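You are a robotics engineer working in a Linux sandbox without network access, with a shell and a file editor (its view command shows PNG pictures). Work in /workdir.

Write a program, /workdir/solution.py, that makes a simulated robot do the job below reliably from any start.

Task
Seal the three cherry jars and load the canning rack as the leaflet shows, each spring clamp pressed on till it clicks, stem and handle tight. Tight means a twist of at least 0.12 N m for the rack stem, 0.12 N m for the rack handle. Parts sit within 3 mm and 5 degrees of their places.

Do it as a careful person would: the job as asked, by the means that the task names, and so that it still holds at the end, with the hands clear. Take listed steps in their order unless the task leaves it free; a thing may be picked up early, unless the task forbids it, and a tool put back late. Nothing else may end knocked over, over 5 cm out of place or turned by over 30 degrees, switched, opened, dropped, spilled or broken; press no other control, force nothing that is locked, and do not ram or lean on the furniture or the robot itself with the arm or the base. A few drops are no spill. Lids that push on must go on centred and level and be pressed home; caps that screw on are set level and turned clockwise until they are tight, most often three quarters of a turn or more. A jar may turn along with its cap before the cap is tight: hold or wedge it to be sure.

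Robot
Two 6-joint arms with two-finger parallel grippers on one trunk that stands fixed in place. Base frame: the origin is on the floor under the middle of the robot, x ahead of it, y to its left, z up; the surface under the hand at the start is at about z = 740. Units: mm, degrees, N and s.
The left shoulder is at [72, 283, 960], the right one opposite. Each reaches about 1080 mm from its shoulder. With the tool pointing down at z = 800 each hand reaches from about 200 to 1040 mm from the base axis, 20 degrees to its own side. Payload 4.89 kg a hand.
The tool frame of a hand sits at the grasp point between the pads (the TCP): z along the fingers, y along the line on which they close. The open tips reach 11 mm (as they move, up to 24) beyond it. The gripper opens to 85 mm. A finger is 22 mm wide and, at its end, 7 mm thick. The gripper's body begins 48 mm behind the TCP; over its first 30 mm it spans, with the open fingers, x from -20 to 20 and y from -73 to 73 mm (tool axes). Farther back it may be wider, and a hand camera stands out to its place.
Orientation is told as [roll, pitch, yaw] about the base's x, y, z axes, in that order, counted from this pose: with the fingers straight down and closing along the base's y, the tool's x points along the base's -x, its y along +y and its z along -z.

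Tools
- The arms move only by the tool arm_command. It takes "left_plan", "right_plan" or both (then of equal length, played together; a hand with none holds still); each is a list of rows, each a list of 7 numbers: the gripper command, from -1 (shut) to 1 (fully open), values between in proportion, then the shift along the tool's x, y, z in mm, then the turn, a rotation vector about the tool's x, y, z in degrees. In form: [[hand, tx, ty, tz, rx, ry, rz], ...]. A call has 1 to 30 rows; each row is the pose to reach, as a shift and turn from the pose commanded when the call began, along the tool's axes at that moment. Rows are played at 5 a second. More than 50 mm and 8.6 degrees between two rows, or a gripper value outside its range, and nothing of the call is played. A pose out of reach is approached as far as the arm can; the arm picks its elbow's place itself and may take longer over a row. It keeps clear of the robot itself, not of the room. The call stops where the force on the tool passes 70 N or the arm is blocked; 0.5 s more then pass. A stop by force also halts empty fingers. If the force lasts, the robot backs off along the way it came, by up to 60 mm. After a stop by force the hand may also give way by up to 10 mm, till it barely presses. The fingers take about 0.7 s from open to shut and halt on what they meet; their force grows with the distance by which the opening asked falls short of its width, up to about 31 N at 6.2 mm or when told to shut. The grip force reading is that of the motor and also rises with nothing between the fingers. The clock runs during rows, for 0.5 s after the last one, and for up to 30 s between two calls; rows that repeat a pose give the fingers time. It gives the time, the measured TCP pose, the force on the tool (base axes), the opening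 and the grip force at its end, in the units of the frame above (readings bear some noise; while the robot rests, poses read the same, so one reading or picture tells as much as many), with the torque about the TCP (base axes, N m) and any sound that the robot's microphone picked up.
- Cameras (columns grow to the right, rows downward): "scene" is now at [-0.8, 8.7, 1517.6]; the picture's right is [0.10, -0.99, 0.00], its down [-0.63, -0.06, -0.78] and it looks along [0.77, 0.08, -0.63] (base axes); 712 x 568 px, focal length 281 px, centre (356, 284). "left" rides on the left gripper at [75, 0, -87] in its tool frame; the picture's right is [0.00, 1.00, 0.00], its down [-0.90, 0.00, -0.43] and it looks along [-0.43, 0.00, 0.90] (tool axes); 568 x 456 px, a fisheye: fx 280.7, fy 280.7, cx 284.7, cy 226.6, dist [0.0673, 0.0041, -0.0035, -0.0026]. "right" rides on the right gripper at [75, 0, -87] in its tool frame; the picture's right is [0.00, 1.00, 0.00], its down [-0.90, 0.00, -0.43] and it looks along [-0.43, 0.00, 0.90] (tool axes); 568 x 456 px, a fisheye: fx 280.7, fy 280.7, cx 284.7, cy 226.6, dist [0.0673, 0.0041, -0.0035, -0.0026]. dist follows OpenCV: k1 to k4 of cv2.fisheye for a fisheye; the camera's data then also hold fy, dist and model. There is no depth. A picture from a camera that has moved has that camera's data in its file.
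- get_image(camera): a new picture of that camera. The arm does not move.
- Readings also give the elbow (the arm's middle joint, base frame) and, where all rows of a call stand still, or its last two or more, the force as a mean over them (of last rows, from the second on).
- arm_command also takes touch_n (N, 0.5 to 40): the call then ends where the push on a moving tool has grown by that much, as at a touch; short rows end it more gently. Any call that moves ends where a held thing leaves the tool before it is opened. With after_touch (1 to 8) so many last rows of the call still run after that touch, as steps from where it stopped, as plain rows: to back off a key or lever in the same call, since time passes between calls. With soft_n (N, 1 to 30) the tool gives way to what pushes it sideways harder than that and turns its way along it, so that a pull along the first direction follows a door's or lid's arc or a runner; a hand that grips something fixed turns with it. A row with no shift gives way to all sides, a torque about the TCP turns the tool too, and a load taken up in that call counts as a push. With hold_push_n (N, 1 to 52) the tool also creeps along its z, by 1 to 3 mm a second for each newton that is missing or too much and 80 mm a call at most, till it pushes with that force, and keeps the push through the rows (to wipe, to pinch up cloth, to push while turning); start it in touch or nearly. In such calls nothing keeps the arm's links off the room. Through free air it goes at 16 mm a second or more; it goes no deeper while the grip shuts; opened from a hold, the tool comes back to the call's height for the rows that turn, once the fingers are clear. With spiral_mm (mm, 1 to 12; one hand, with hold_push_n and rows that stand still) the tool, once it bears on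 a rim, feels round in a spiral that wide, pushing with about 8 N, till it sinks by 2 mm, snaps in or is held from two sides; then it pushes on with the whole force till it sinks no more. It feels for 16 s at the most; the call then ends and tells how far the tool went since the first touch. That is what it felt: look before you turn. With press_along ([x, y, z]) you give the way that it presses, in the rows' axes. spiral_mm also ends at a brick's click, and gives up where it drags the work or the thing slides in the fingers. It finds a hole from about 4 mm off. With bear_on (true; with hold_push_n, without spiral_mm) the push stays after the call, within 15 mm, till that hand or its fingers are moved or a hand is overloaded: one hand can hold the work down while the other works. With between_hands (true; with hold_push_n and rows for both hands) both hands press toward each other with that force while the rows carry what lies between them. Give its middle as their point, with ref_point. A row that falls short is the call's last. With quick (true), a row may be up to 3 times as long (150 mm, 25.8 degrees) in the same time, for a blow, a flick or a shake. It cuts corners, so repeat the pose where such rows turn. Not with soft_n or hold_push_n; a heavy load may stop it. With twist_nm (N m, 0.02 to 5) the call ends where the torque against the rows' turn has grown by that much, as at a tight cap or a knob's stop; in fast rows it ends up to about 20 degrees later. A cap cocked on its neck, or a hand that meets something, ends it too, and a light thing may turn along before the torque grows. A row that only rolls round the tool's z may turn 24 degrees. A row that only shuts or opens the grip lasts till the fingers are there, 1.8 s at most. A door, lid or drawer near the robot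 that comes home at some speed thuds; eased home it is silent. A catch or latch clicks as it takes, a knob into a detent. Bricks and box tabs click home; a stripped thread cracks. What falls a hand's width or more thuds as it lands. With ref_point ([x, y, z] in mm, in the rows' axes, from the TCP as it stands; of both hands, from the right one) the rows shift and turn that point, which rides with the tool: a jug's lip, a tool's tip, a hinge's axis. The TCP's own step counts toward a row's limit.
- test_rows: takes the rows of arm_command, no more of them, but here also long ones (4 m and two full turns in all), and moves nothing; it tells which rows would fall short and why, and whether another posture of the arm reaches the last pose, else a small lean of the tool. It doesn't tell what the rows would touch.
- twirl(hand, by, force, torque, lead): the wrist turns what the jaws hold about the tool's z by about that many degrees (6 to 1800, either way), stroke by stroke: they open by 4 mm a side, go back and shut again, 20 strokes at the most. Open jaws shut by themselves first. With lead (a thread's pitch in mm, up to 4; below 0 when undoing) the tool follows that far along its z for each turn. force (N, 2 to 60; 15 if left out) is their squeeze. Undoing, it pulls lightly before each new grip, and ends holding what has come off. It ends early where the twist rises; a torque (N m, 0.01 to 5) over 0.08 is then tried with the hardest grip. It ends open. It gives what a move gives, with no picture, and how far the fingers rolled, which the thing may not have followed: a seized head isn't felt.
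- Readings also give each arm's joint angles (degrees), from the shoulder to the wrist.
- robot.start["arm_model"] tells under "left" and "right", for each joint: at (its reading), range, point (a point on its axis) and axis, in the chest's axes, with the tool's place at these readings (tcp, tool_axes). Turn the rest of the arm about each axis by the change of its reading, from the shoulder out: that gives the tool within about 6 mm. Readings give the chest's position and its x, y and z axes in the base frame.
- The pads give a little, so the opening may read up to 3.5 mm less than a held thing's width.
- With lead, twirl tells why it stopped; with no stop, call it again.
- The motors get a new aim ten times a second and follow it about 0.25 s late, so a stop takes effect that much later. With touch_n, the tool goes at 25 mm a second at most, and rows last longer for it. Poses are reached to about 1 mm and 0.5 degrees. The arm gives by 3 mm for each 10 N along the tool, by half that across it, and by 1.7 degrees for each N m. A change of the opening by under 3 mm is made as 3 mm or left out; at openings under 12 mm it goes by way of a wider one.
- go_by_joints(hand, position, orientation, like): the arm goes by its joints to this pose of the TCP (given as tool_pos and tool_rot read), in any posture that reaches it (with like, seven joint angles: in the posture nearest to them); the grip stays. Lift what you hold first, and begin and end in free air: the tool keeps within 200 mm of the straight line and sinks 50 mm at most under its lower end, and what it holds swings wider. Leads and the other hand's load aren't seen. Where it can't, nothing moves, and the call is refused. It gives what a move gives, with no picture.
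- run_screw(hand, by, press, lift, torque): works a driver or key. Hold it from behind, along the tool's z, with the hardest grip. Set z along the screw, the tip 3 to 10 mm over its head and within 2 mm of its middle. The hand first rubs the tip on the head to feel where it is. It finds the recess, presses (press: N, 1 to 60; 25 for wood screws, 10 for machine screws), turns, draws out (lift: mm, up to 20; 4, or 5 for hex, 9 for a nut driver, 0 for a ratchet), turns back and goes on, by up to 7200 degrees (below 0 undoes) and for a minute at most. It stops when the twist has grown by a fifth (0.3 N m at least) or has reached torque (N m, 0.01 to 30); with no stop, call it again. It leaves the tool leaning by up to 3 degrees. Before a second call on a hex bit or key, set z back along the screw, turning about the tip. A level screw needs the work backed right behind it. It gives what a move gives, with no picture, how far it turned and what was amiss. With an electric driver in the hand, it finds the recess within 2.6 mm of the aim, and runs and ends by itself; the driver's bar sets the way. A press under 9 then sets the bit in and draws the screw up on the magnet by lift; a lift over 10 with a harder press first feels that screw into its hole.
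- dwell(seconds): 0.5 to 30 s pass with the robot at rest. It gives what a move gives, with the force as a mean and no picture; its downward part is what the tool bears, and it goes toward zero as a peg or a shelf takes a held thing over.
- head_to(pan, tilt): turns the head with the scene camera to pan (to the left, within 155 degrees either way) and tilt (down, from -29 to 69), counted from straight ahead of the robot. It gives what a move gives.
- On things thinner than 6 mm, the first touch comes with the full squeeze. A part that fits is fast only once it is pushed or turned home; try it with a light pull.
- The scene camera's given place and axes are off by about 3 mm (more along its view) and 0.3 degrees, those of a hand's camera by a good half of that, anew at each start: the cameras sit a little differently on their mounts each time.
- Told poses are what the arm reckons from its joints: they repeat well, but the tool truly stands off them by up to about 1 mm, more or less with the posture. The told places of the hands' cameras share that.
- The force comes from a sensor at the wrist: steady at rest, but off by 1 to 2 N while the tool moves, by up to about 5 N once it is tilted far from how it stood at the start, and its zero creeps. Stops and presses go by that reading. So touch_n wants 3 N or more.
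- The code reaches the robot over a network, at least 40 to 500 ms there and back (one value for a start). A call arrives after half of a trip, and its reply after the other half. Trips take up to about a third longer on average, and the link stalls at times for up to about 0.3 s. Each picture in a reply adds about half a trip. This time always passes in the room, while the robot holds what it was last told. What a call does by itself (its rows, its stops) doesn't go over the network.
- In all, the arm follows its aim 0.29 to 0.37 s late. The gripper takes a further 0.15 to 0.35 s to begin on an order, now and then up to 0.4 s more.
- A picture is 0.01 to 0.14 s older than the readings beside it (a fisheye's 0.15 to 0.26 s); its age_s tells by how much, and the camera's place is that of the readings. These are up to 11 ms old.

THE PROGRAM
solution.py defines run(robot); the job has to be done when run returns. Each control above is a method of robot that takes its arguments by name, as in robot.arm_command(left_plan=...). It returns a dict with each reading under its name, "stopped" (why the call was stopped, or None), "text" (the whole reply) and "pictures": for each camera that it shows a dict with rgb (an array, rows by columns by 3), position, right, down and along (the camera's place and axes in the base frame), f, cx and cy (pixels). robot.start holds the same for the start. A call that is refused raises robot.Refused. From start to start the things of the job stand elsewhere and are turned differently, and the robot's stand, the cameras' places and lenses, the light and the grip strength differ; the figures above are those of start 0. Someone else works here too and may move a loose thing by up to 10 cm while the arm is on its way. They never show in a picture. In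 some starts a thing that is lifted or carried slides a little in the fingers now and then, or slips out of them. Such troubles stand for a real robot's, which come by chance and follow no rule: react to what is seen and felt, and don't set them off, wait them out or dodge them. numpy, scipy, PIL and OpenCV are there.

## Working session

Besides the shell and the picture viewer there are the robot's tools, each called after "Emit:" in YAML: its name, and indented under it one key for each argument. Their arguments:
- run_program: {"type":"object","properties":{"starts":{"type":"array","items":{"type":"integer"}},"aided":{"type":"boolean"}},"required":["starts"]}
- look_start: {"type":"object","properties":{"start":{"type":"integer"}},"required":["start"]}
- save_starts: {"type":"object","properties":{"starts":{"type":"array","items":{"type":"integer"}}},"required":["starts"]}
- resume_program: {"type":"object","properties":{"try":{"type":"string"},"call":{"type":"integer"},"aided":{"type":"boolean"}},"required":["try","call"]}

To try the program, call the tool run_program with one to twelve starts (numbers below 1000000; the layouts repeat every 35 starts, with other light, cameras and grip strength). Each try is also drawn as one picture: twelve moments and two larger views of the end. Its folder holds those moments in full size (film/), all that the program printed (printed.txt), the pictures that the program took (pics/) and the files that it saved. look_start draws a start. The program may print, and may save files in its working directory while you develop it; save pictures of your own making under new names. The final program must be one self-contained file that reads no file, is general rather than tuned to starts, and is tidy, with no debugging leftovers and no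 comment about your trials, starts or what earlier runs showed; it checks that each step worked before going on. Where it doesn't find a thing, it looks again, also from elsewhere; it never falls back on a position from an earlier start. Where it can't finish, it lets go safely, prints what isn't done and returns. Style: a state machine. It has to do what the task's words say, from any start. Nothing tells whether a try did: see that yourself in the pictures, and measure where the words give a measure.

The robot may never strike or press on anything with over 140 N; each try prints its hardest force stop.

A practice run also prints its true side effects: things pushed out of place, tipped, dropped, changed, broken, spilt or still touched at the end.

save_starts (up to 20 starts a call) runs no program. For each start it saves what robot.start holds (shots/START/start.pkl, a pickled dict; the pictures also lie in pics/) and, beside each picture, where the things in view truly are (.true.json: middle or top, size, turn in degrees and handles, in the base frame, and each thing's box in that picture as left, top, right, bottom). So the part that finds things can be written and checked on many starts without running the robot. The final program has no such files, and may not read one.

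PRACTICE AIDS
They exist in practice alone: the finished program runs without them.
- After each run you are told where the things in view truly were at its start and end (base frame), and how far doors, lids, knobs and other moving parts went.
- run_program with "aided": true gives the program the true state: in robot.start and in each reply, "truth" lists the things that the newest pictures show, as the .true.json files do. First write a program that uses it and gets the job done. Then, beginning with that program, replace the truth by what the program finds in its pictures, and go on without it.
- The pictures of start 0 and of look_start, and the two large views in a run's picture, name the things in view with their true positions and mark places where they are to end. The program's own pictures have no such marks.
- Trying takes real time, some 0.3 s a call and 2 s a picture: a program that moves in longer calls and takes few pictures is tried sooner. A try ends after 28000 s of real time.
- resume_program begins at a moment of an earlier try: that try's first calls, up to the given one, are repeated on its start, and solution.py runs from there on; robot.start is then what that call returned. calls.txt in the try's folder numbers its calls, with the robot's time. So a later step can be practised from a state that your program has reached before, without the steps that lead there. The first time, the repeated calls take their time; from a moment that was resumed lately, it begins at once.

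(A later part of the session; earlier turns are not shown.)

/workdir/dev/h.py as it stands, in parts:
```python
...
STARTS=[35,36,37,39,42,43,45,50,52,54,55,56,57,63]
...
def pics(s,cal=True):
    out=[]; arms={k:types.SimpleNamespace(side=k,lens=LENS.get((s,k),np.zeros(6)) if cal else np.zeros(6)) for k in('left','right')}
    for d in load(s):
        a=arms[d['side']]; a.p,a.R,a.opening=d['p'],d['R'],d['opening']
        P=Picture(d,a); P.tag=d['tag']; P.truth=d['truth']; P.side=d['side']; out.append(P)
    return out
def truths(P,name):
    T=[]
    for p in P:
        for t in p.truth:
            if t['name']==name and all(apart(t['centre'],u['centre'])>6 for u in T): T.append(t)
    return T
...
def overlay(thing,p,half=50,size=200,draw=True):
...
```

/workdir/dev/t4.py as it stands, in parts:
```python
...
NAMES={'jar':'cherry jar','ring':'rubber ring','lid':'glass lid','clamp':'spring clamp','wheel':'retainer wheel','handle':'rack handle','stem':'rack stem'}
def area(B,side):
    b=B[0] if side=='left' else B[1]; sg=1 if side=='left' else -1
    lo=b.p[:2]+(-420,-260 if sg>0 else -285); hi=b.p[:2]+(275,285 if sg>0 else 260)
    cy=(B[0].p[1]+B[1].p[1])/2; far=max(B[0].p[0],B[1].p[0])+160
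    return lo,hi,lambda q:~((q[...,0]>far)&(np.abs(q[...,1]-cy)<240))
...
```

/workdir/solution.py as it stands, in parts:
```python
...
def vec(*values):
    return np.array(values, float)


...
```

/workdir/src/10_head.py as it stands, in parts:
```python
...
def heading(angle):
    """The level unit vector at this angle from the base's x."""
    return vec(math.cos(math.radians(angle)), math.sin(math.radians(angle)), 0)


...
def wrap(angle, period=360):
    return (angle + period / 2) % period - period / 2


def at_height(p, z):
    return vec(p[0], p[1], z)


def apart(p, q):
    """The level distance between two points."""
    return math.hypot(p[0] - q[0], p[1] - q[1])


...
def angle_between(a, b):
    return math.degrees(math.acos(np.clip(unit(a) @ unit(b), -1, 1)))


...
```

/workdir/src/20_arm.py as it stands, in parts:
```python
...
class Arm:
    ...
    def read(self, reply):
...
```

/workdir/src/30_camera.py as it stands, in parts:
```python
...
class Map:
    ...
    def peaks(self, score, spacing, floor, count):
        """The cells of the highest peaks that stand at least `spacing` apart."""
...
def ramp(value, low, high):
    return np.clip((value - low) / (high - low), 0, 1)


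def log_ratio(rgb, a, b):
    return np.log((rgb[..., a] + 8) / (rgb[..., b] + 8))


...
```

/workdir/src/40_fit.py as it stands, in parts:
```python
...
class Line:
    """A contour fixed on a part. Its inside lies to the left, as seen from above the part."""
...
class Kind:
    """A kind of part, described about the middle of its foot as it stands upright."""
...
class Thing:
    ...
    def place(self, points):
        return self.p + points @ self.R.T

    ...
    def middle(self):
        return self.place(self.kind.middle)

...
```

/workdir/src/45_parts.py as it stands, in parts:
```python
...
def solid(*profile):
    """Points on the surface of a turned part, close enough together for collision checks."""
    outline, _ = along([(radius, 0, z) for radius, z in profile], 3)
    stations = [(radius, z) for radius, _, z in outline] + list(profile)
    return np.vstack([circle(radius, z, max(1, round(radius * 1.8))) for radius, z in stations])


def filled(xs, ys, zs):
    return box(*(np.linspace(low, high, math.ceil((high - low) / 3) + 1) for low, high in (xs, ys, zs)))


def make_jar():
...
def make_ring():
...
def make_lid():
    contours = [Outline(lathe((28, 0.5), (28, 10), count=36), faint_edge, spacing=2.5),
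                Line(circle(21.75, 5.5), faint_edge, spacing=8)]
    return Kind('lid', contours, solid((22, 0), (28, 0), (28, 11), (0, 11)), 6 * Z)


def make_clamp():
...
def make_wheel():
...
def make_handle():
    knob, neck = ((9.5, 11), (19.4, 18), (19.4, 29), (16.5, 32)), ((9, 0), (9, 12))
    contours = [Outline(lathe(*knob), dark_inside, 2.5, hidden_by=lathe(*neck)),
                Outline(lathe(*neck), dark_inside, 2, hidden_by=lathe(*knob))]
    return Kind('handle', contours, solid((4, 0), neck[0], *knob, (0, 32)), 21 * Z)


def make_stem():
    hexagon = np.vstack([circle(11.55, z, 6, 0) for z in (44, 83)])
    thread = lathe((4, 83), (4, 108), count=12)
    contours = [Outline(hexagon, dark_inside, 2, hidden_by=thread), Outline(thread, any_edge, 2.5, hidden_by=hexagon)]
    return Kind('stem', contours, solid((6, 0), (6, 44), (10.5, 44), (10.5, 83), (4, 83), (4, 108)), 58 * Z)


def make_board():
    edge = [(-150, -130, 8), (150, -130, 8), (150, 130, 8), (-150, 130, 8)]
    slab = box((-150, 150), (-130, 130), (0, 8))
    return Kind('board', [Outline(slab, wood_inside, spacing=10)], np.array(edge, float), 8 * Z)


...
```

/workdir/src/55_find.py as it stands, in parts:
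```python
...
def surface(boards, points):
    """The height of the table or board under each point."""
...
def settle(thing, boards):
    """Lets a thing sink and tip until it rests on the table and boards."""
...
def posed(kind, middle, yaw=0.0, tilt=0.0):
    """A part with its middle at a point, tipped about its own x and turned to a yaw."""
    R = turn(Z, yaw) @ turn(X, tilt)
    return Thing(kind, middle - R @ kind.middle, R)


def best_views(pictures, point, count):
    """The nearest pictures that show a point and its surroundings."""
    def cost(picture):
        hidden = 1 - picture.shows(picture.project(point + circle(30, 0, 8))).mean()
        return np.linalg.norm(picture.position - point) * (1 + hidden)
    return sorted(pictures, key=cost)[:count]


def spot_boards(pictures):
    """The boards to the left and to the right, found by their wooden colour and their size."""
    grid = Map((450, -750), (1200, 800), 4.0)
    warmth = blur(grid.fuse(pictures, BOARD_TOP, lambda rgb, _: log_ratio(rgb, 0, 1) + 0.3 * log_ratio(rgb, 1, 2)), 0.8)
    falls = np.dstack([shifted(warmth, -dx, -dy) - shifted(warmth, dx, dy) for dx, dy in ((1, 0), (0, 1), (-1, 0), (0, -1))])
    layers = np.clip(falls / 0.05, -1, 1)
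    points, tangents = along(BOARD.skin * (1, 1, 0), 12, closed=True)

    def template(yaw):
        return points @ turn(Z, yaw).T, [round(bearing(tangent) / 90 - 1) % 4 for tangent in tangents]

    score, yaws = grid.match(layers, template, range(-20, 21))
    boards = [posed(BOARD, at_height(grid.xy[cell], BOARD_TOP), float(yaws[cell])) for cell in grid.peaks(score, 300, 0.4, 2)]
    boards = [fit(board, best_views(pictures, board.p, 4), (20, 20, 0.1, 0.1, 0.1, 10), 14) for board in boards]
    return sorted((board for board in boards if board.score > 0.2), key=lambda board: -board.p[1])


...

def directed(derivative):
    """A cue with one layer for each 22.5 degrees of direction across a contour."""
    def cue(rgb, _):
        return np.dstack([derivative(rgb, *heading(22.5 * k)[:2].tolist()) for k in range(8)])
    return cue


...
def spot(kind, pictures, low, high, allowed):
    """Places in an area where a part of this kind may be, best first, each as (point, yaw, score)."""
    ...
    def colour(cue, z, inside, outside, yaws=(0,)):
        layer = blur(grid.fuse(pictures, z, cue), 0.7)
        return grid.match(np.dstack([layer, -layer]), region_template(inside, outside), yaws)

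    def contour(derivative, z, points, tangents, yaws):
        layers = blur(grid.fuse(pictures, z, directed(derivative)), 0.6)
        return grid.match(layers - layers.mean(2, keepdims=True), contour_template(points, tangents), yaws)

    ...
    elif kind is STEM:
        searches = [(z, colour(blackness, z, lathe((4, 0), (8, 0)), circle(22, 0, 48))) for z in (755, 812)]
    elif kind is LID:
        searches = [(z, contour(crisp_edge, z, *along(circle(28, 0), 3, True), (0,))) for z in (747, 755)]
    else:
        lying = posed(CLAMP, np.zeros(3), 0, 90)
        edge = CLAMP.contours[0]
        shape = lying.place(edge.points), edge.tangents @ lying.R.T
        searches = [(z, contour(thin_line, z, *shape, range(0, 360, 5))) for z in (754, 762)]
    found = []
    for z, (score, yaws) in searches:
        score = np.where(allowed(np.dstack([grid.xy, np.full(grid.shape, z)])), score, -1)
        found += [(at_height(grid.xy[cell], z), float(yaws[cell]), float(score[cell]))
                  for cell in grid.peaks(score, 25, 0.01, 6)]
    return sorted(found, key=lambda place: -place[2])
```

```bash
cd /workdir
python3 - <<'E'
s=open('src/45_parts.py').read()
a=s.index("def make_board():"); 
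s=s[:a]+'''def make_board(blocks=()):
    def rectangle(x, y, length, width, z):
        return np.array([(x + a * length / 2, y + b * width / 2, z) for a, b in ((-1, -1), (1, -1), (1, 1), (-1, 1))])
    top = rectangle(0, 0, 299, 260, 8)
    contours = [Line(top, wood_inside, spacing=10)] + [Line(rectangle(x, 75, 27.5, 52, 33.5), any_edge) for x in blocks]
    return Kind('board', contours, top, 8 * Z)


BLOCKS_AT = -110, -55, 0
HOLDER_BLOCKS = [filled((x - 14, x + 14), (49, 101), (8, 33.5)) for x in BLOCKS_AT]
STEM_SOCKET = solid((13, 8), (13, 33.5), (6, 33.5)) + (100, 75, 0)
RING_RAILS = [filled((x - 32, x + 32), (y - 3, y + 3), (8, 16)) for x in (-100, 0, 100) for y in (-13, 13)]

JAR, RING, LID, CLAMP = make_jar(), make_ring(), make_lid(), make_clamp()
WHEEL, HANDLE, STEM = make_wheel(), make_handle(), make_stem()
BOARD, PARTS_BOARD = make_board(), make_board(BLOCKS_AT)


'''
open('src/45_parts.py','w').write(s)
s=open('src/55_find.py').read()
s=s.replace("""    return sorted((board for board in boards if board.score > 0.2), key=lambda board: -board.p[1])
""","""    if len(boards) < 2 or min(board.score for board in boards) < 0.2:
        return None
    left, right = sorted(boards, key=lambda board: -board.p[1])
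    right = Thing(PARTS_BOARD, right.p, right.R)
    return [left, fit(right, best_views(pictures, right.place(vec(-55, 75, 0)), 4), (5, 5, 0.1, 0.1, 0.1, 3), 6)]
""")
s+='''def guesses(kind, point, yaw, boards):
    """The ways in which a part may stand or lie near a point."""
    def resting(yaws, tilt):
        return [settle(posed(kind, point, angle, tilt), boards) for angle in yaws]

    def near_edges(tilt, step):
        """Beside a board's edge, a small shift decides whether the part tips over it."""
        found = resting([yaw], tilt)
        for angle in range(0, 360, 90):
            other = settle(posed(kind, point + step * heading(angle), yaw, tilt), boards)
            if all(angle_between(other.R[:, 2], thing.R[:, 2]) + angle_between(other.R[:, 1], thing.R[:, 1]) > 7
                   or abs(other.middle[2] - thing.middle[2]) > 4 for thing in found):
                found.append(other)
        return found

    if kind is JAR:
        return near_edges(0, 14) + resting(range(0, 360, 30), 90)
    if kind is HANDLE:
        return near_edges(0, 6) + resting([0], 180) + resting(range(0, 360, 40), 60)
    if kind is LID:
        return near_edges(0, 6)
    if kind is WHEEL:
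        return resting(range(0, 60, 8), 0)
    if kind is RING:
        return [posed(kind, at_height(point, z), angle) for angle in range(0, 360, 15)
                for z in {float(surface(boards, point)) + 1, point[2]}]
    if kind is STEM:
        if point[2] < 780:
            return resting(range(0, 360, 20), 90)
        return [posed(kind, at_height(point, BOARD_TOP + 58), angle) for angle in (0, 20, 40)]
    return near_edges(90, 6) + [posed(kind, at_height(point, BOARD_TOP + 22), angle) for angle in range(0, 180, 20)]


def examine(kind, point, yaw, pictures, boards, reach=12):
    """The pose near a point that explains the pictures best."""
    trials = [fit(guess, pictures, (reach, reach, 2, 4, 4, 15), reach) for guess in guesses(kind, point, yaw, boards)]
    best = max(trials, key=lambda thing: thing.score)
    return refit(best, pictures)


def refit(thing, pictures, reach=4):
    return fit(thing, pictures, (reach, reach, 2, 4, 4, 8), reach)


'''
open('src/55_find.py','w').write(s)
E
cd dev; python3 t4.py board lid clamp | sort -k2,2 -s | cut -c1-150
```

```text
55 [(array([766.3, 453.5, 739.9]), -1.0, 0.53), (array([ 776.8, -135.4,  739.9]), 0.0, 0.65)] [875.0, -60.0, 802.0]
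57 [(array([773.3, 454.4, 739.9]), -0.2, 0.53), (array([ 775.7, -135.5,  739.7]), -0.1, 0.6)] [875.0, -60.0, 802.0]
50 [(array([774.1, 453.9, 739.9]), -0.1, 0.57), (array([ 773.7, -134.6,  739.7]), 0.1, 0.59)] [875.0, -60.0, 802.0]
52 [(array([774.2, 455.4, 739.9]), 0.1, 0.63), (array([ 775.3, -134. ,  740. ]), -0.0, 0.69)] [875.0, -60.0, 802.0]
36 [(array([822.7, 305.2, 739.9]), -0.0, 0.63), (array([ 825.3, -283.1,  739.6]), 0.2, 0.64)] [925.0, -210.0, 802.0]
43 [(array([822.7, 354.7, 739.9]), 0.1, 0.62), (array([ 826.2, -234.4,  739.9]), -0.1, 0.7)] [925.0, -160.0, 802.0]
42 [(array([822.8, 354.8, 739.9]), 0.1, 0.53), (array([ 806.1, -219.4,  739.7]), -7.8, 0.65)] [916.0, -158.0, 802.0]
45 [(array([823.7, 304.6, 739.9]), 0.0, 0.61), (array([ 823.9, -284.4,  739.9]), 0.0, 0.6)] [925.0, -210.0, 802.0]
63 [(array([823.8, 355. , 739.9]), -0.1, 0.67), (array([ 823.9, -236.5,  739.6]), -0.1, 0.69)] [925.0, -160.0, 802.0]
56 [(array([824.2, 256.5, 739.8]), 0.1, 0.41), (array([ 823.9, -334.9,  739.7]), -0.1, 0.57)] [925.0, -260.0, 802.0]
39 [(array([824.5, 305.4, 740. ]), -0.2, 0.65), (array([ 824.9, -285.6,  739.7]), 0.1, 0.67)] [925.0, -210.0, 802.0]
54 [(array([825.2, 355. , 740. ]), 0.0, 0.59), (array([ 823.5, -235.6,  740. ]), -0.1, 0.71)] [925.0, -160.0, 802.0]
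37 [(array([825.7, 256.1, 739.9]), 0.1, 0.57), (array([ 824.6, -334.7,  739.7]), -0.1, 0.61)] [925.0, -260.0, 802.0]
35 [(array([875.3, 305.5, 739.9]), -0.2, 0.4), (array([ 867.2, -280.8,  739.7]), 1.6, 0.56)] [966.0, -205.0, 802.0]
35 clamp ('MISS', 0) (0.14, 3) (0.08, 9) | false (0.08, 'clamp') (0.07, 'wheel') 2.7s
36 clamp (0.15, 2) (0.15, 4) (0.1, 4) | false (0.09, 'clamp') (0.07, ' stem') 2.9s
37 clamp (0.14, 4) (0.14, 4) (0.15, 3) | false (0.08, 'clamp') (0.08, ' stem') 2.9s
39 clamp (0.13, 4) ('MISS', 0) (0.13, 2) | false (0.08, 'clamp') (0.08, 'clamp') 2.4s
42 clamp (0.08, 4) (0.12, 2) (0.11, 3) | false (0.1, [391.0, -8.0]) (0.1, [405.0, -426.0]) 2.5s
43 clamp (0.1, 5) (0.14, 2) (0.13, 6) | false (0.07, 'wheel') (0.07, 'clamp') 2.6s
45 clamp ('MISS', 0) (0.14, 2) (0.12, 7) | false (0.07, 'clamp') (0.07, 'clamp') 2.8s
50 clamp (0.12, 4) (0.12, 1) (0.13, 3) | false (0.08, 'clamp') (0.08, ' stem') 2.6s
52 clamp (0.14, 5) (0.13, 4) (0.14, 5) | false (0.07, 'clamp') (0.06, 'clamp') 2.8s
54 clamp (0.15, 3) (0.13, 6) (0.1, 4) | false (0.07, 'clamp') (0.07, 'clamp') 2.8s
55 clamp ('MISS', 9) (0.14, 3) (0.09, 6) | false (0.08, ' stem') (0.07, ' stem') 2.8s
56 clamp (0.12, 4) (0.17, 3) (0.18, 4) | false (0.09, 'clamp') (0.08, 'clamp') 2.7s
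57 clamp (0.14, 4) (0.08, 3) (0.14, 3) | false (0.08, 'clamp') (0.07, 'clamp') 2.3s
63 clamp (0.12, 4) (0.14, 5) (0.07, 4) | false (0.07, ' stem') (0.07, ' stem') 2.5s
35 lid (0.37, 1) (0.45, 2) (0.47, 2) | false 5.8s
36 lid (0.54, 1) (0.53, 1) (0.54, 1) | false 5.4s
37 lid (0.41, 0) (0.46, 2) (0.34, 4) | false 5.5s
39 lid (0.46, 1) (0.44, 1) (0.52, 1) | false 5.5s
42 lid (0.43, 1) (0.44, 1) ('MISS', 15) | false 5.7s
43 lid (0.39, 0) (0.38, 3) (0.43, 1) | false 5.8s
45 lid (0.48, 1) (0.46, 1) (0.5, 1) | false 5.1s
50 lid (0.4, 1) (0.48, 1) (0.51, 1) | false 6.0s
52 lid (0.4, 2) (0.53, 1) (0.55, 1) | false 5.9s
54 lid (0.52, 1) (0.44, 1) (0.38, 5) | false 5.4s
55 lid (0.54, 2) (0.49, 2) (0.5, 2) | false 4.7s
56 lid (0.42, 1) (0.42, 2) (0.49, 2) | false 5.3s
57 lid (0.48, 1) ('MISS', 13) (0.51, 0) | false 5.4s
63 lid (0.52, 1) (0.45, 1) (0.52, 1) | false (0.39, [829.0, 133.0]) 4.9s
```

```bash
cd /workdir; python3 - <<'E'
s=open('src/55_find.py').read()
s=s.replace("""        searches = [(z, contour(thin_line, z, *shape, range(0, 360, 5))) for z in (754, 762)]
""","""        searches = [(z, contour(thin_line, z, *shape, range(0, 360, 5))) for z in (754, 762)]
        strip, beside = filled((-26, 26), (-3, 3), (0, 0)), filled((-26, 26), (0, 0), (0, 0))
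        beside = np.vstack([beside + y * Y for y in (-14, -12, 12, 14)])
        score, yaws = colour(steeliness, 779, strip, beside, range(0, 180, 10))
        searches.append((779, (score * 0.6, yaws)))
""")
s=s.replace('''def directed(''','''def steeliness(rgb, _):
    return ramp(log_ratio(rgb, 2, 1), -0.4, -0.1)


def directed(''')
s=s.replace("grid.peaks(score, 25, 0.01, 6)","grid.peaks(score, 25, 0.01, 12)")
s=s.replace("""    return near_edges(90, 6) + [posed(kind, at_height(point, BOARD_TOP + 22), angle) for angle in range(0, 180, 20)]
""","""    if point[2] < 770:
        return near_edges(90, 6)
    return [posed(kind, at_height(point, surface(boards, point) + 22), yaw + angle) for angle in (-10, 0, 10)]
""")
open('src/55_find.py','w').write(s)
E
cd dev; cat > t5.py <<'E'
from t4 import *
import multiprocessing as mp
cv2.setNumThreads(1)
def one(a):
    s,k=a; k=next(q for q in (JAR,RING,LID,CLAMP,WHEEL,HANDLE,STEM) if q.name==k)
    P=pics(s); S=[p for p in P if p.tag=='survey']; B=spot_boards(S)
    side='left' if k in(JAR,RING,LID) else 'right'; S=[p for p in S if p.side==side]
    F=spot(k,S,*area(B,side)); T=truths(P,NAMES[k.name]); out=[]; ims=[]; seen=[]; false=[]
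    bc={'jar':(0,0,37),'ring':(4,0,1),'lid':(0,0,5.5),'clamp':(0,0,18),'wheel':(0,0,6),'handle':(0,0,16),'stem':(0,0,54)}[k.name]
    others=[(t['name'],t['centre']) for n in list(NAMES.values())+['canning rack'] for t in truths(P,n)]
    for f in F[:(14 if k is CLAMP else 7) if k is not LID else 20]:
        if k is LID and any(apart(o[1],f[0])<(100 if 'rack' in o[0] else 35) for o in others if o[0]!='glass lid'): continue
        if any(apart(f[0],q)<22 for q in seen): continue
        t0=time.time(); th=examine(k,f[0],f[1],best_views(S,f[0],3),B); dt=time.time()-t0
        t=min(T,key=lambda t:apart(t['centre'],th.middle)); e=th.place(vec(*bc))-t['centre']
        if apart(t['centre'],th.middle)>20: false.append('%.2f/%.2f'%(f[2],th.score)); continue
        if any(apart(th.middle,q)<12 for q in seen): continue
        seen.append(th.middle)
        C=[p for p in P if p.tag!='survey' and p.tag[1]==t['name'] and apart(p.tag[2],t['centre'])<3]
        line='%d %s t%d sv %.2f/%.2f e%s t%.0f'%(s,k.name,t['tilt'],f[2],th.score,e.round().astype(int),th.tilt)
        if C:
            t2=examine(k,th.middle if k is not CLAMP else at_height(th.middle,f[0][2]),th.yaw,C,B,8); e=t2.place(vec(*bc))-t['centre']
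            per={'ring':360,'clamp':180,'wheel':60,'stem':60}.get(k.name)
            line+=' | close %.2f e%s t%.0f'%(t2.score,e,t2.tilt)+(' dyaw %.0f'%wrap(t2.yaw-t['yaw'],per) if per else '')
            ims+=[overlay(t2,c,{'wheel':70,'stem':60,'handle':32}.get(k.name,48),170) for c in C]
        out.append(line+' %.1fs'%dt)
    return out,'%d:%d/%d false %s'%(s,len(seen),len(T),' '.join(sorted(false,key=lambda x:x[-4:])[::-1][:2])),ims
if __name__=='__main__':
  for k in sys.argv[1:]:
    with mp.Pool(2) as pool: R=pool.map(one,[(s,k) for s in STARTS])
    print('\n'.join(l for r in R for l in r[0])); print('; '.join(r[1] for r in R))
    pickle.dump([i for r in R for i in r[2]],open(f'../v/{k}.pkl','wb'))
E
export OMP_NUM_THREADS=1 OPENBLAS_NUM_THREADS=1; time python3 t5.py jar
```

```text
35 jar t0 sv 0.48/0.40 e[0 0 0] t1 | close 0.47 e[ 1.3 -0.2 -0.8] t2 2.0s
35 jar t88 sv 0.43/0.33 e[0 3 0] t79 | close 0.38 e[ 0.4  0.2 -1.1] t90 1.6s
35 jar t0 sv 0.38/0.38 e[0 1 0] t1 | close 0.51 e[0.2 0.  1.2] t0 1.4s
36 jar t0 sv 0.42/0.43 e[0 0 0] t1 | close 0.55 e[ 0.2 -0.1 -0.2] t0 1.1s
36 jar t88 sv 0.36/0.44 e[ 2  5 -5] t83 | close 0.39 e[ 1.3  4.1 -4.7] t89 1.1s
36 jar t0 sv 0.36/0.43 e[ 0  0 -1] t1 | close 0.54 e[-0.7 -0.9  0.6] t4 1.0s
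36 jar t88 sv 0.34/0.39 e[  2 -12  -1] t92 | close 0.35 e[  2.4 -13.5  -1.7] t86 1.6s
37 jar t0 sv 0.57/0.46 e[ 2  0 -1] t2 | close 0.49 e[-0.1 -0.   1.2] t4 1.4s
37 jar t15 sv 0.34/0.43 e[2 1 2] t17 | close 0.40 e[ 4.1  0.8 -3.9] t20 1.6s
37 jar t0 sv 0.30/0.45 e[1 0 1] t1 | close 0.51 e[ 0.  -0.1  1.4] t3 1.2s
39 jar t0 sv 0.46/0.51 e[0 0 1] t1 | close 0.58 e[-1.2  0.   2.1] t4 1.2s
39 jar t0 sv 0.39/0.51 e[0 0 2] t2 | close 0.14 e[ 2.8  0.9 -9.7] t94 1.1s
39 jar t0 sv 0.33/0.50 e[0 0 1] t0 | close 0.56 e[0.  0.5 1.4] t1 1.9s
42 jar t0 sv 0.57/0.37 e[ 0  0 -1] t0 | close 0.42 e[ 0.1 -0.4 -0.4] t0 1.2s
42 jar t0 sv 0.57/0.39 e[ 0  0 -1] t1 | close 0.46 e[ 0.2 -0.5 -0.4] t0 1.0s
42 jar t0 sv 0.54/0.41 e[0 0 0] t1 | close 0.48 e[ 0.1 -0.2 -0.9] t0 1.2s
43 jar t0 sv 0.58/0.43 e[ 0  0 -1] t2 | close 0.53 e[ 1.1 -0.3 -2.6] t2 1.7s
43 jar t0 sv 0.53/0.44 e[0 0 0] t0 | close 0.54 e[-0.3 -0.6 -0.1] t1 1.1s
43 jar t0 sv 0.51/0.49 e[ 0  0 -1] t1 | close 0.52 e[ 0.  -0.5 -0.4] t0 1.1s
45 jar t0 sv 0.50/0.49 e[ 0 -1  0] t0 | close 0.49 e[ 1.  -1.3  0.3] t0 1.0s
45 jar t88 sv 0.46/0.38 e[ 0  2 -2] t81 | close 0.38 e[-0.2  1.2 -0.8] t83 1.2s
45 jar t88 sv 0.42/0.37 e[ 0  2 -1] t81 | close 0.41 e[ 0.1  0.3 -2.9] t91 1.7s
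45 jar t88 sv 0.39/0.27 e[  0 -17  -2] t88 | close 0.33 e[ -0.2 -13.6  -1.1] t90 2.1s
50 jar t0 sv 0.63/0.46 e[ 0 -1  0] t1 | close 0.54 e[ 0.5 -0.6  0.8] t0 1.1s
50 jar t0 sv 0.57/0.49 e[ 0 -1  0] t1 | close 0.58 e[ 0.1 -0.8  0.5] t0 1.2s
50 jar t0 sv 0.56/0.44 e[ 0 -1  0] t2 | close 0.58 e[ 0.2 -0.5  0.4] t0 1.0s
50 jar t0 sv 0.47/0.20 e[  3  18 -14] t90 | close 0.22 e[  3.1  11.2 -11.9] t93 1.2s
52 jar t0 sv 0.57/0.48 e[0 1 0] t1 | close 0.54 e[ 0.  -0.7  1.6] t4 1.2s
52 jar t0 sv 0.52/0.46 e[ 0  1 -1] t1 | close 0.55 e[0.3 0.2 0.4] t1 1.3s
52 jar t0 sv 0.31/0.23 e[ -6  20 -18] t80 | close 0.25 e[  3.1  10.8 -12.2] t86 1.2s
52 jar t88 sv 0.31/0.54 e[ 2  1 -1] t92 | close 0.40 e[ 1.2  0.8 -0.5] t90 1.2s
54 jar t0 sv 0.58/0.45 e[1 0 1] t1 | close 0.53 e[0.7 0.3 1.6] t0 1.2s
54 jar t11 sv 0.55/0.48 e[1 0 1] t11 | close 0.47 e[ 0.5 -0.1 -0.2] t13 1.6s
54 jar t0 sv 0.54/0.43 e[1 0 0] t2 | close 0.46 e[ 1.9  0.9 -0.8] t2 1.6s
55 jar t0 sv 0.58/0.51 e[-1  1 -1] t1 | close 0.55 e[-2.1 -0.9  1.1] t3 1.1s
55 jar t0 sv 0.57/0.51 e[-1  0  0] t1 | close 0.54 e[-3.   0.1  1.4] t4 1.2s
55 jar t15 sv 0.42/0.49 e[-1  2 -1] t17 | close 0.51 e[-0.8  1.2 -1.2] t16 1.3s
56 jar t0 sv 0.51/0.45 e[ 0  0 -1] t0 | close 0.46 e[-1.3  0.1  0.3] t4 1.6s
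56 jar t88 sv 0.37/0.45 e[ 0  1 -1] t90 | close 0.31 e[ 1.   1.  -1.3] t94 1.4s
56 jar t0 sv 0.33/0.41 e[0 1 0] t0 | close 0.46 e[-0.  -0.2 -0.2] t0 1.3s
57 jar t0 sv 0.61/0.45 e[ 1  0 -2] t1 | close 0.55 e[-0.2  0.1 -0. ] t1 2.3s
57 jar t0 sv 0.58/0.48 e[ 0  0 -1] t2 | close 0.57 e[ 0.  -0.2  0.1] t0 1.6s
57 jar t0 sv 0.51/0.51 e[ 0  0 -1] t2 | close 0.54 e[-0.9 -0.4  0.3] t4 1.6s
63 jar t0 sv 0.59/0.29 e[0 0 0] t1 | close 0.58 e[-0.3  0.2  0.4] t1 1.2s
63 jar t15 sv 0.39/0.40 e[-1  0 -1] t16 | close 0.43 e[ 0.4  0.5 -0.7] t16 1.4s
63 jar t15 sv 0.33/0.42 e[0 1 1] t16 | close 0.49 e[-0.1  0.6  0.2] t16 1.6s
35:3/3 false 0.29/0.19 0.37/0.18; 36:4/3 false ; 37:3/3 false 0.23/0.22 0.26/0.18; 39:3/4 false 0.32/0.28 0.20/0.17; 42:3/3 false ; 43:3/3 false ; 45:4/3 false ; 50:4/3 false 0.47/0.23; 52:4/3 false 0.26/0.24; 54:3/3 false ; 55:3/3 false 0.37/0.20; 56:3/3 false 0.23/0.23 0.20/0.20; 57:3/3 false 0.42/0.27 0.42/0.22; 63:3/4 false 0.37/0.20
real	1m28.295s
user	2m21.400s
sys	0m0.776s
```

```bash
cd /workdir; ls; wc -l src/*.py dev/*.py exp/*.py; cat src/10_head.py src/20_arm.py
```

```text
dev
exp
pics
runs
shots
solution.py
src
start0
tab.py
v
   75 src/10_head.py
   99 src/20_arm.py
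  122 src/30_camera.py
  199 src/40_fit.py
   96 src/45_parts.py
   85 src/50_rack.py
  208 src/55_find.py
   26 dev/base0.py
   55 dev/base1.py
   83 dev/base2.py
   50 dev/cam.py
   18 dev/crops.py
   15 dev/data.py
   28 dev/h.py
   18 dev/mont.py
   16 dev/t1.py
   22 dev/t2.py
   16 dev/t3.py
   20 dev/t4.py
   32 dev/t5.py
   37 dev/t_rack.py
   54 exp/collect.py
 1374 total
"""Seal three cherry jars and load the canning rack.

Lengths are in mm, angles in degrees, forces in N, all in the robot's base frame.
"""
import math
from dataclasses import dataclass, field

import cv2
import numpy as np
from scipy import ndimage
from scipy.optimize import least_squares, linprog
from scipy.spatial.transform import Rotation

# --------------------------------------------------------------------------- geometry

X, Y, Z = np.eye(3)
FINGERS_DOWN = np.diag([-1.0, 1.0, -1.0])


def vec(*values):
    return np.array(values, float)


def unit(v):
    return v / (np.linalg.norm(v, axis=-1, keepdims=True) + 1e-12)


def heading(angle):
    """The level unit vector at this angle from the base's x."""
    return vec(math.cos(math.radians(angle)), math.sin(math.radians(angle)), 0)


def bearing(v):
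    return math.degrees(math.atan2(v[1], v[0]))


def wrap(angle, period=360):
    return (angle + period / 2) % period - period / 2


def at_height(p, z):
    return vec(p[0], p[1], z)


def apart(p, q):
    """The level distance between two points."""
    return math.hypot(p[0] - q[0], p[1] - q[1])


def turn(axis, angle):
    return Rotation.from_rotvec(np.asarray(axis, float) * angle, degrees=True).as_matrix()


def turn_vector(R):
    return Rotation.from_matrix(R).as_rotvec(degrees=True)


def angle_between(a, b):
    return math.degrees(math.acos(np.clip(unit(a) @ unit(b), -1, 1)))


def swing(a, b):
    """The shortest rotation that takes direction a to direction b."""
    return turn(unit(np.cross(a, b)), angle_between(a, b))


def tool_axes(yaw, lean=0.0, toward=0.0):
    """Fingers down at this yaw, then leant so that they point toward that bearing."""
    return turn(heading(toward - 90), lean) @ turn(Z, yaw) @ FINGERS_DOWN


class Failed(Exception):
    """A step did not work out; the state machine decides what to try next."""


# --------------------------------------------------------------------------- arms

CAMERA_ON_TOOL = vec(75, 0, -87)
ROLL_LIMIT = 172
OPEN = 85


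def tip_reach(opening):
    """How far the fingertips reach beyond the TCP."""
    return float(np.interp(opening, [0, 22, 40, 60, 75, 85], [24.3, 24, 22.3, 18.8, 14.6, 11]))


class Arm:
    """One arm: its kinematics, straight moves, gripper and camera."""

    def __init__(self, robot, side):
        self.robot, self.side = robot, side
        self.sign = 1 if side == 'left' else -1
        self.base = vec(60, 420 * self.sign, 960)
        self.lens = np.zeros(6)
        self.read(robot.start)
        self.width = min(self.opening, OPEN) if self.squeeze < 10 else 0

    def read(self, reply):
        def value(name):
            return np.array(reply[f'{self.side}_{name}'], float)
        self.p = value('tool_pos')
        self.R = Rotation.from_euler('xyz', value('tool_rot'), degrees=True).as_matrix() @ FINGERS_DOWN
        self.force, self.moment = value('contact_force'), value('moment')
        self.opening, self.squeeze = float(value('opening')), float(value('finger_force'))
        self.stopped, self.text = reply.get('stopped') or '', reply.get('text', '')

    def wrist(self, p, along):
        """The first wrist joint's place, the arm's span to it, and the axis of the second."""
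        centre = p - 242 * along - self.base
        azimuth = bearing(centre) + self.sign * math.degrees(math.asin(min(1, 134 / math.hypot(*centre[:2]))))
        axis = unit(np.cross(along, heading(azimuth + 90)))
        joint = centre - 100 * axis
        return joint + self.base, math.hypot(joint @ heading(azimuth), joint[2]), axis

    def roll(self, p, R):
        axis = self.wrist(p, R[:, 2])[2]
        return math.degrees(math.atan2(axis @ R[:, 1], -axis @ R[:, 0]))

    def with_roll(self, p, along, roll):
        axis = self.wrist(p, along)[2]
        return np.column_stack([-axis, np.cross(axis, along), along]) @ turn(Z, roll)

    def reaches(self, p, R, spare=0.0):
        joint, span, _ = self.wrist(p, R[:, 2])
        return (260 < span < 808 - spare and joint[2] > TABLE + 100
                and abs(self.roll(p, R)) < ROLL_LIMIT - spare / 4)

    def play(self, poses, **options):
        """Plays rows given as (shift, turn vector) in the tool's axes."""
        grip = float(np.clip(self.width / 42.5 - 1, -1, 1))
        rows = [[grip, *map(float, shift), *map(float, spin)] for shift, spin in poses]
        self.read(self.robot.arm_command(**{f'{self.side}_plan': rows}, **options))

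    def line(self, p, R, step):
        """Poses along the straight line to (p, R) on which the wrist rolls within its range."""
        rolls = self.roll(self.p, self.R), self.roll(p, R)
        tilt = turn_vector(swing(self.R[:, 2], R[:, 2]))
        count = max(1, math.ceil(np.linalg.norm(p - self.p) / step))
        while True:
            poses = [(self.p, self.R)]
            for t in np.arange(1, count + 1) / count:
                q = self.p + t * (p - self.p)
                poses.append((q, self.with_roll(q, turn(tilt, t) @ self.R[:, 2], np.interp(t, [0, 1], rolls))))
            widest = max(np.linalg.norm(turn_vector(a[1].T @ b[1])) for a, b in zip(poses, poses[1:]))
            if widest < 8.3:
                return poses[1:]
            count = math.ceil(count * widest / 8.2)

    def move(self, p=None, R=None, step=45, rest=0, **options):
        """Goes straight to a pose. Returns False if a stop ended the move."""
        p = self.p if p is None else p
        R = self.R if R is None else R
        for _ in range(6):
            poses = self.line(p, R, step)
            last = len(poses) <= 20
            poses = poses[:20] + [poses[-1]] * (rest if last else 0)
            self.play([(self.R.T @ (q - self.p), turn_vector(self.R.T @ Q)) for q, Q in poses], **options)
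            if self.stopped:
                return False
            if np.linalg.norm(poses[-1][0] - self.p) > 25:
                break
            if last:
                return True
        raise Failed(f'the {self.side} arm does not reach {np.round(p)}')

    def jaws(self, width):
        self.width = width
        self.play([(np.zeros(3), np.zeros(3))] * 2)

    def picture(self):
        return Picture(self.robot.get_image(camera=self.side)['pictures'][self.side], self)
```

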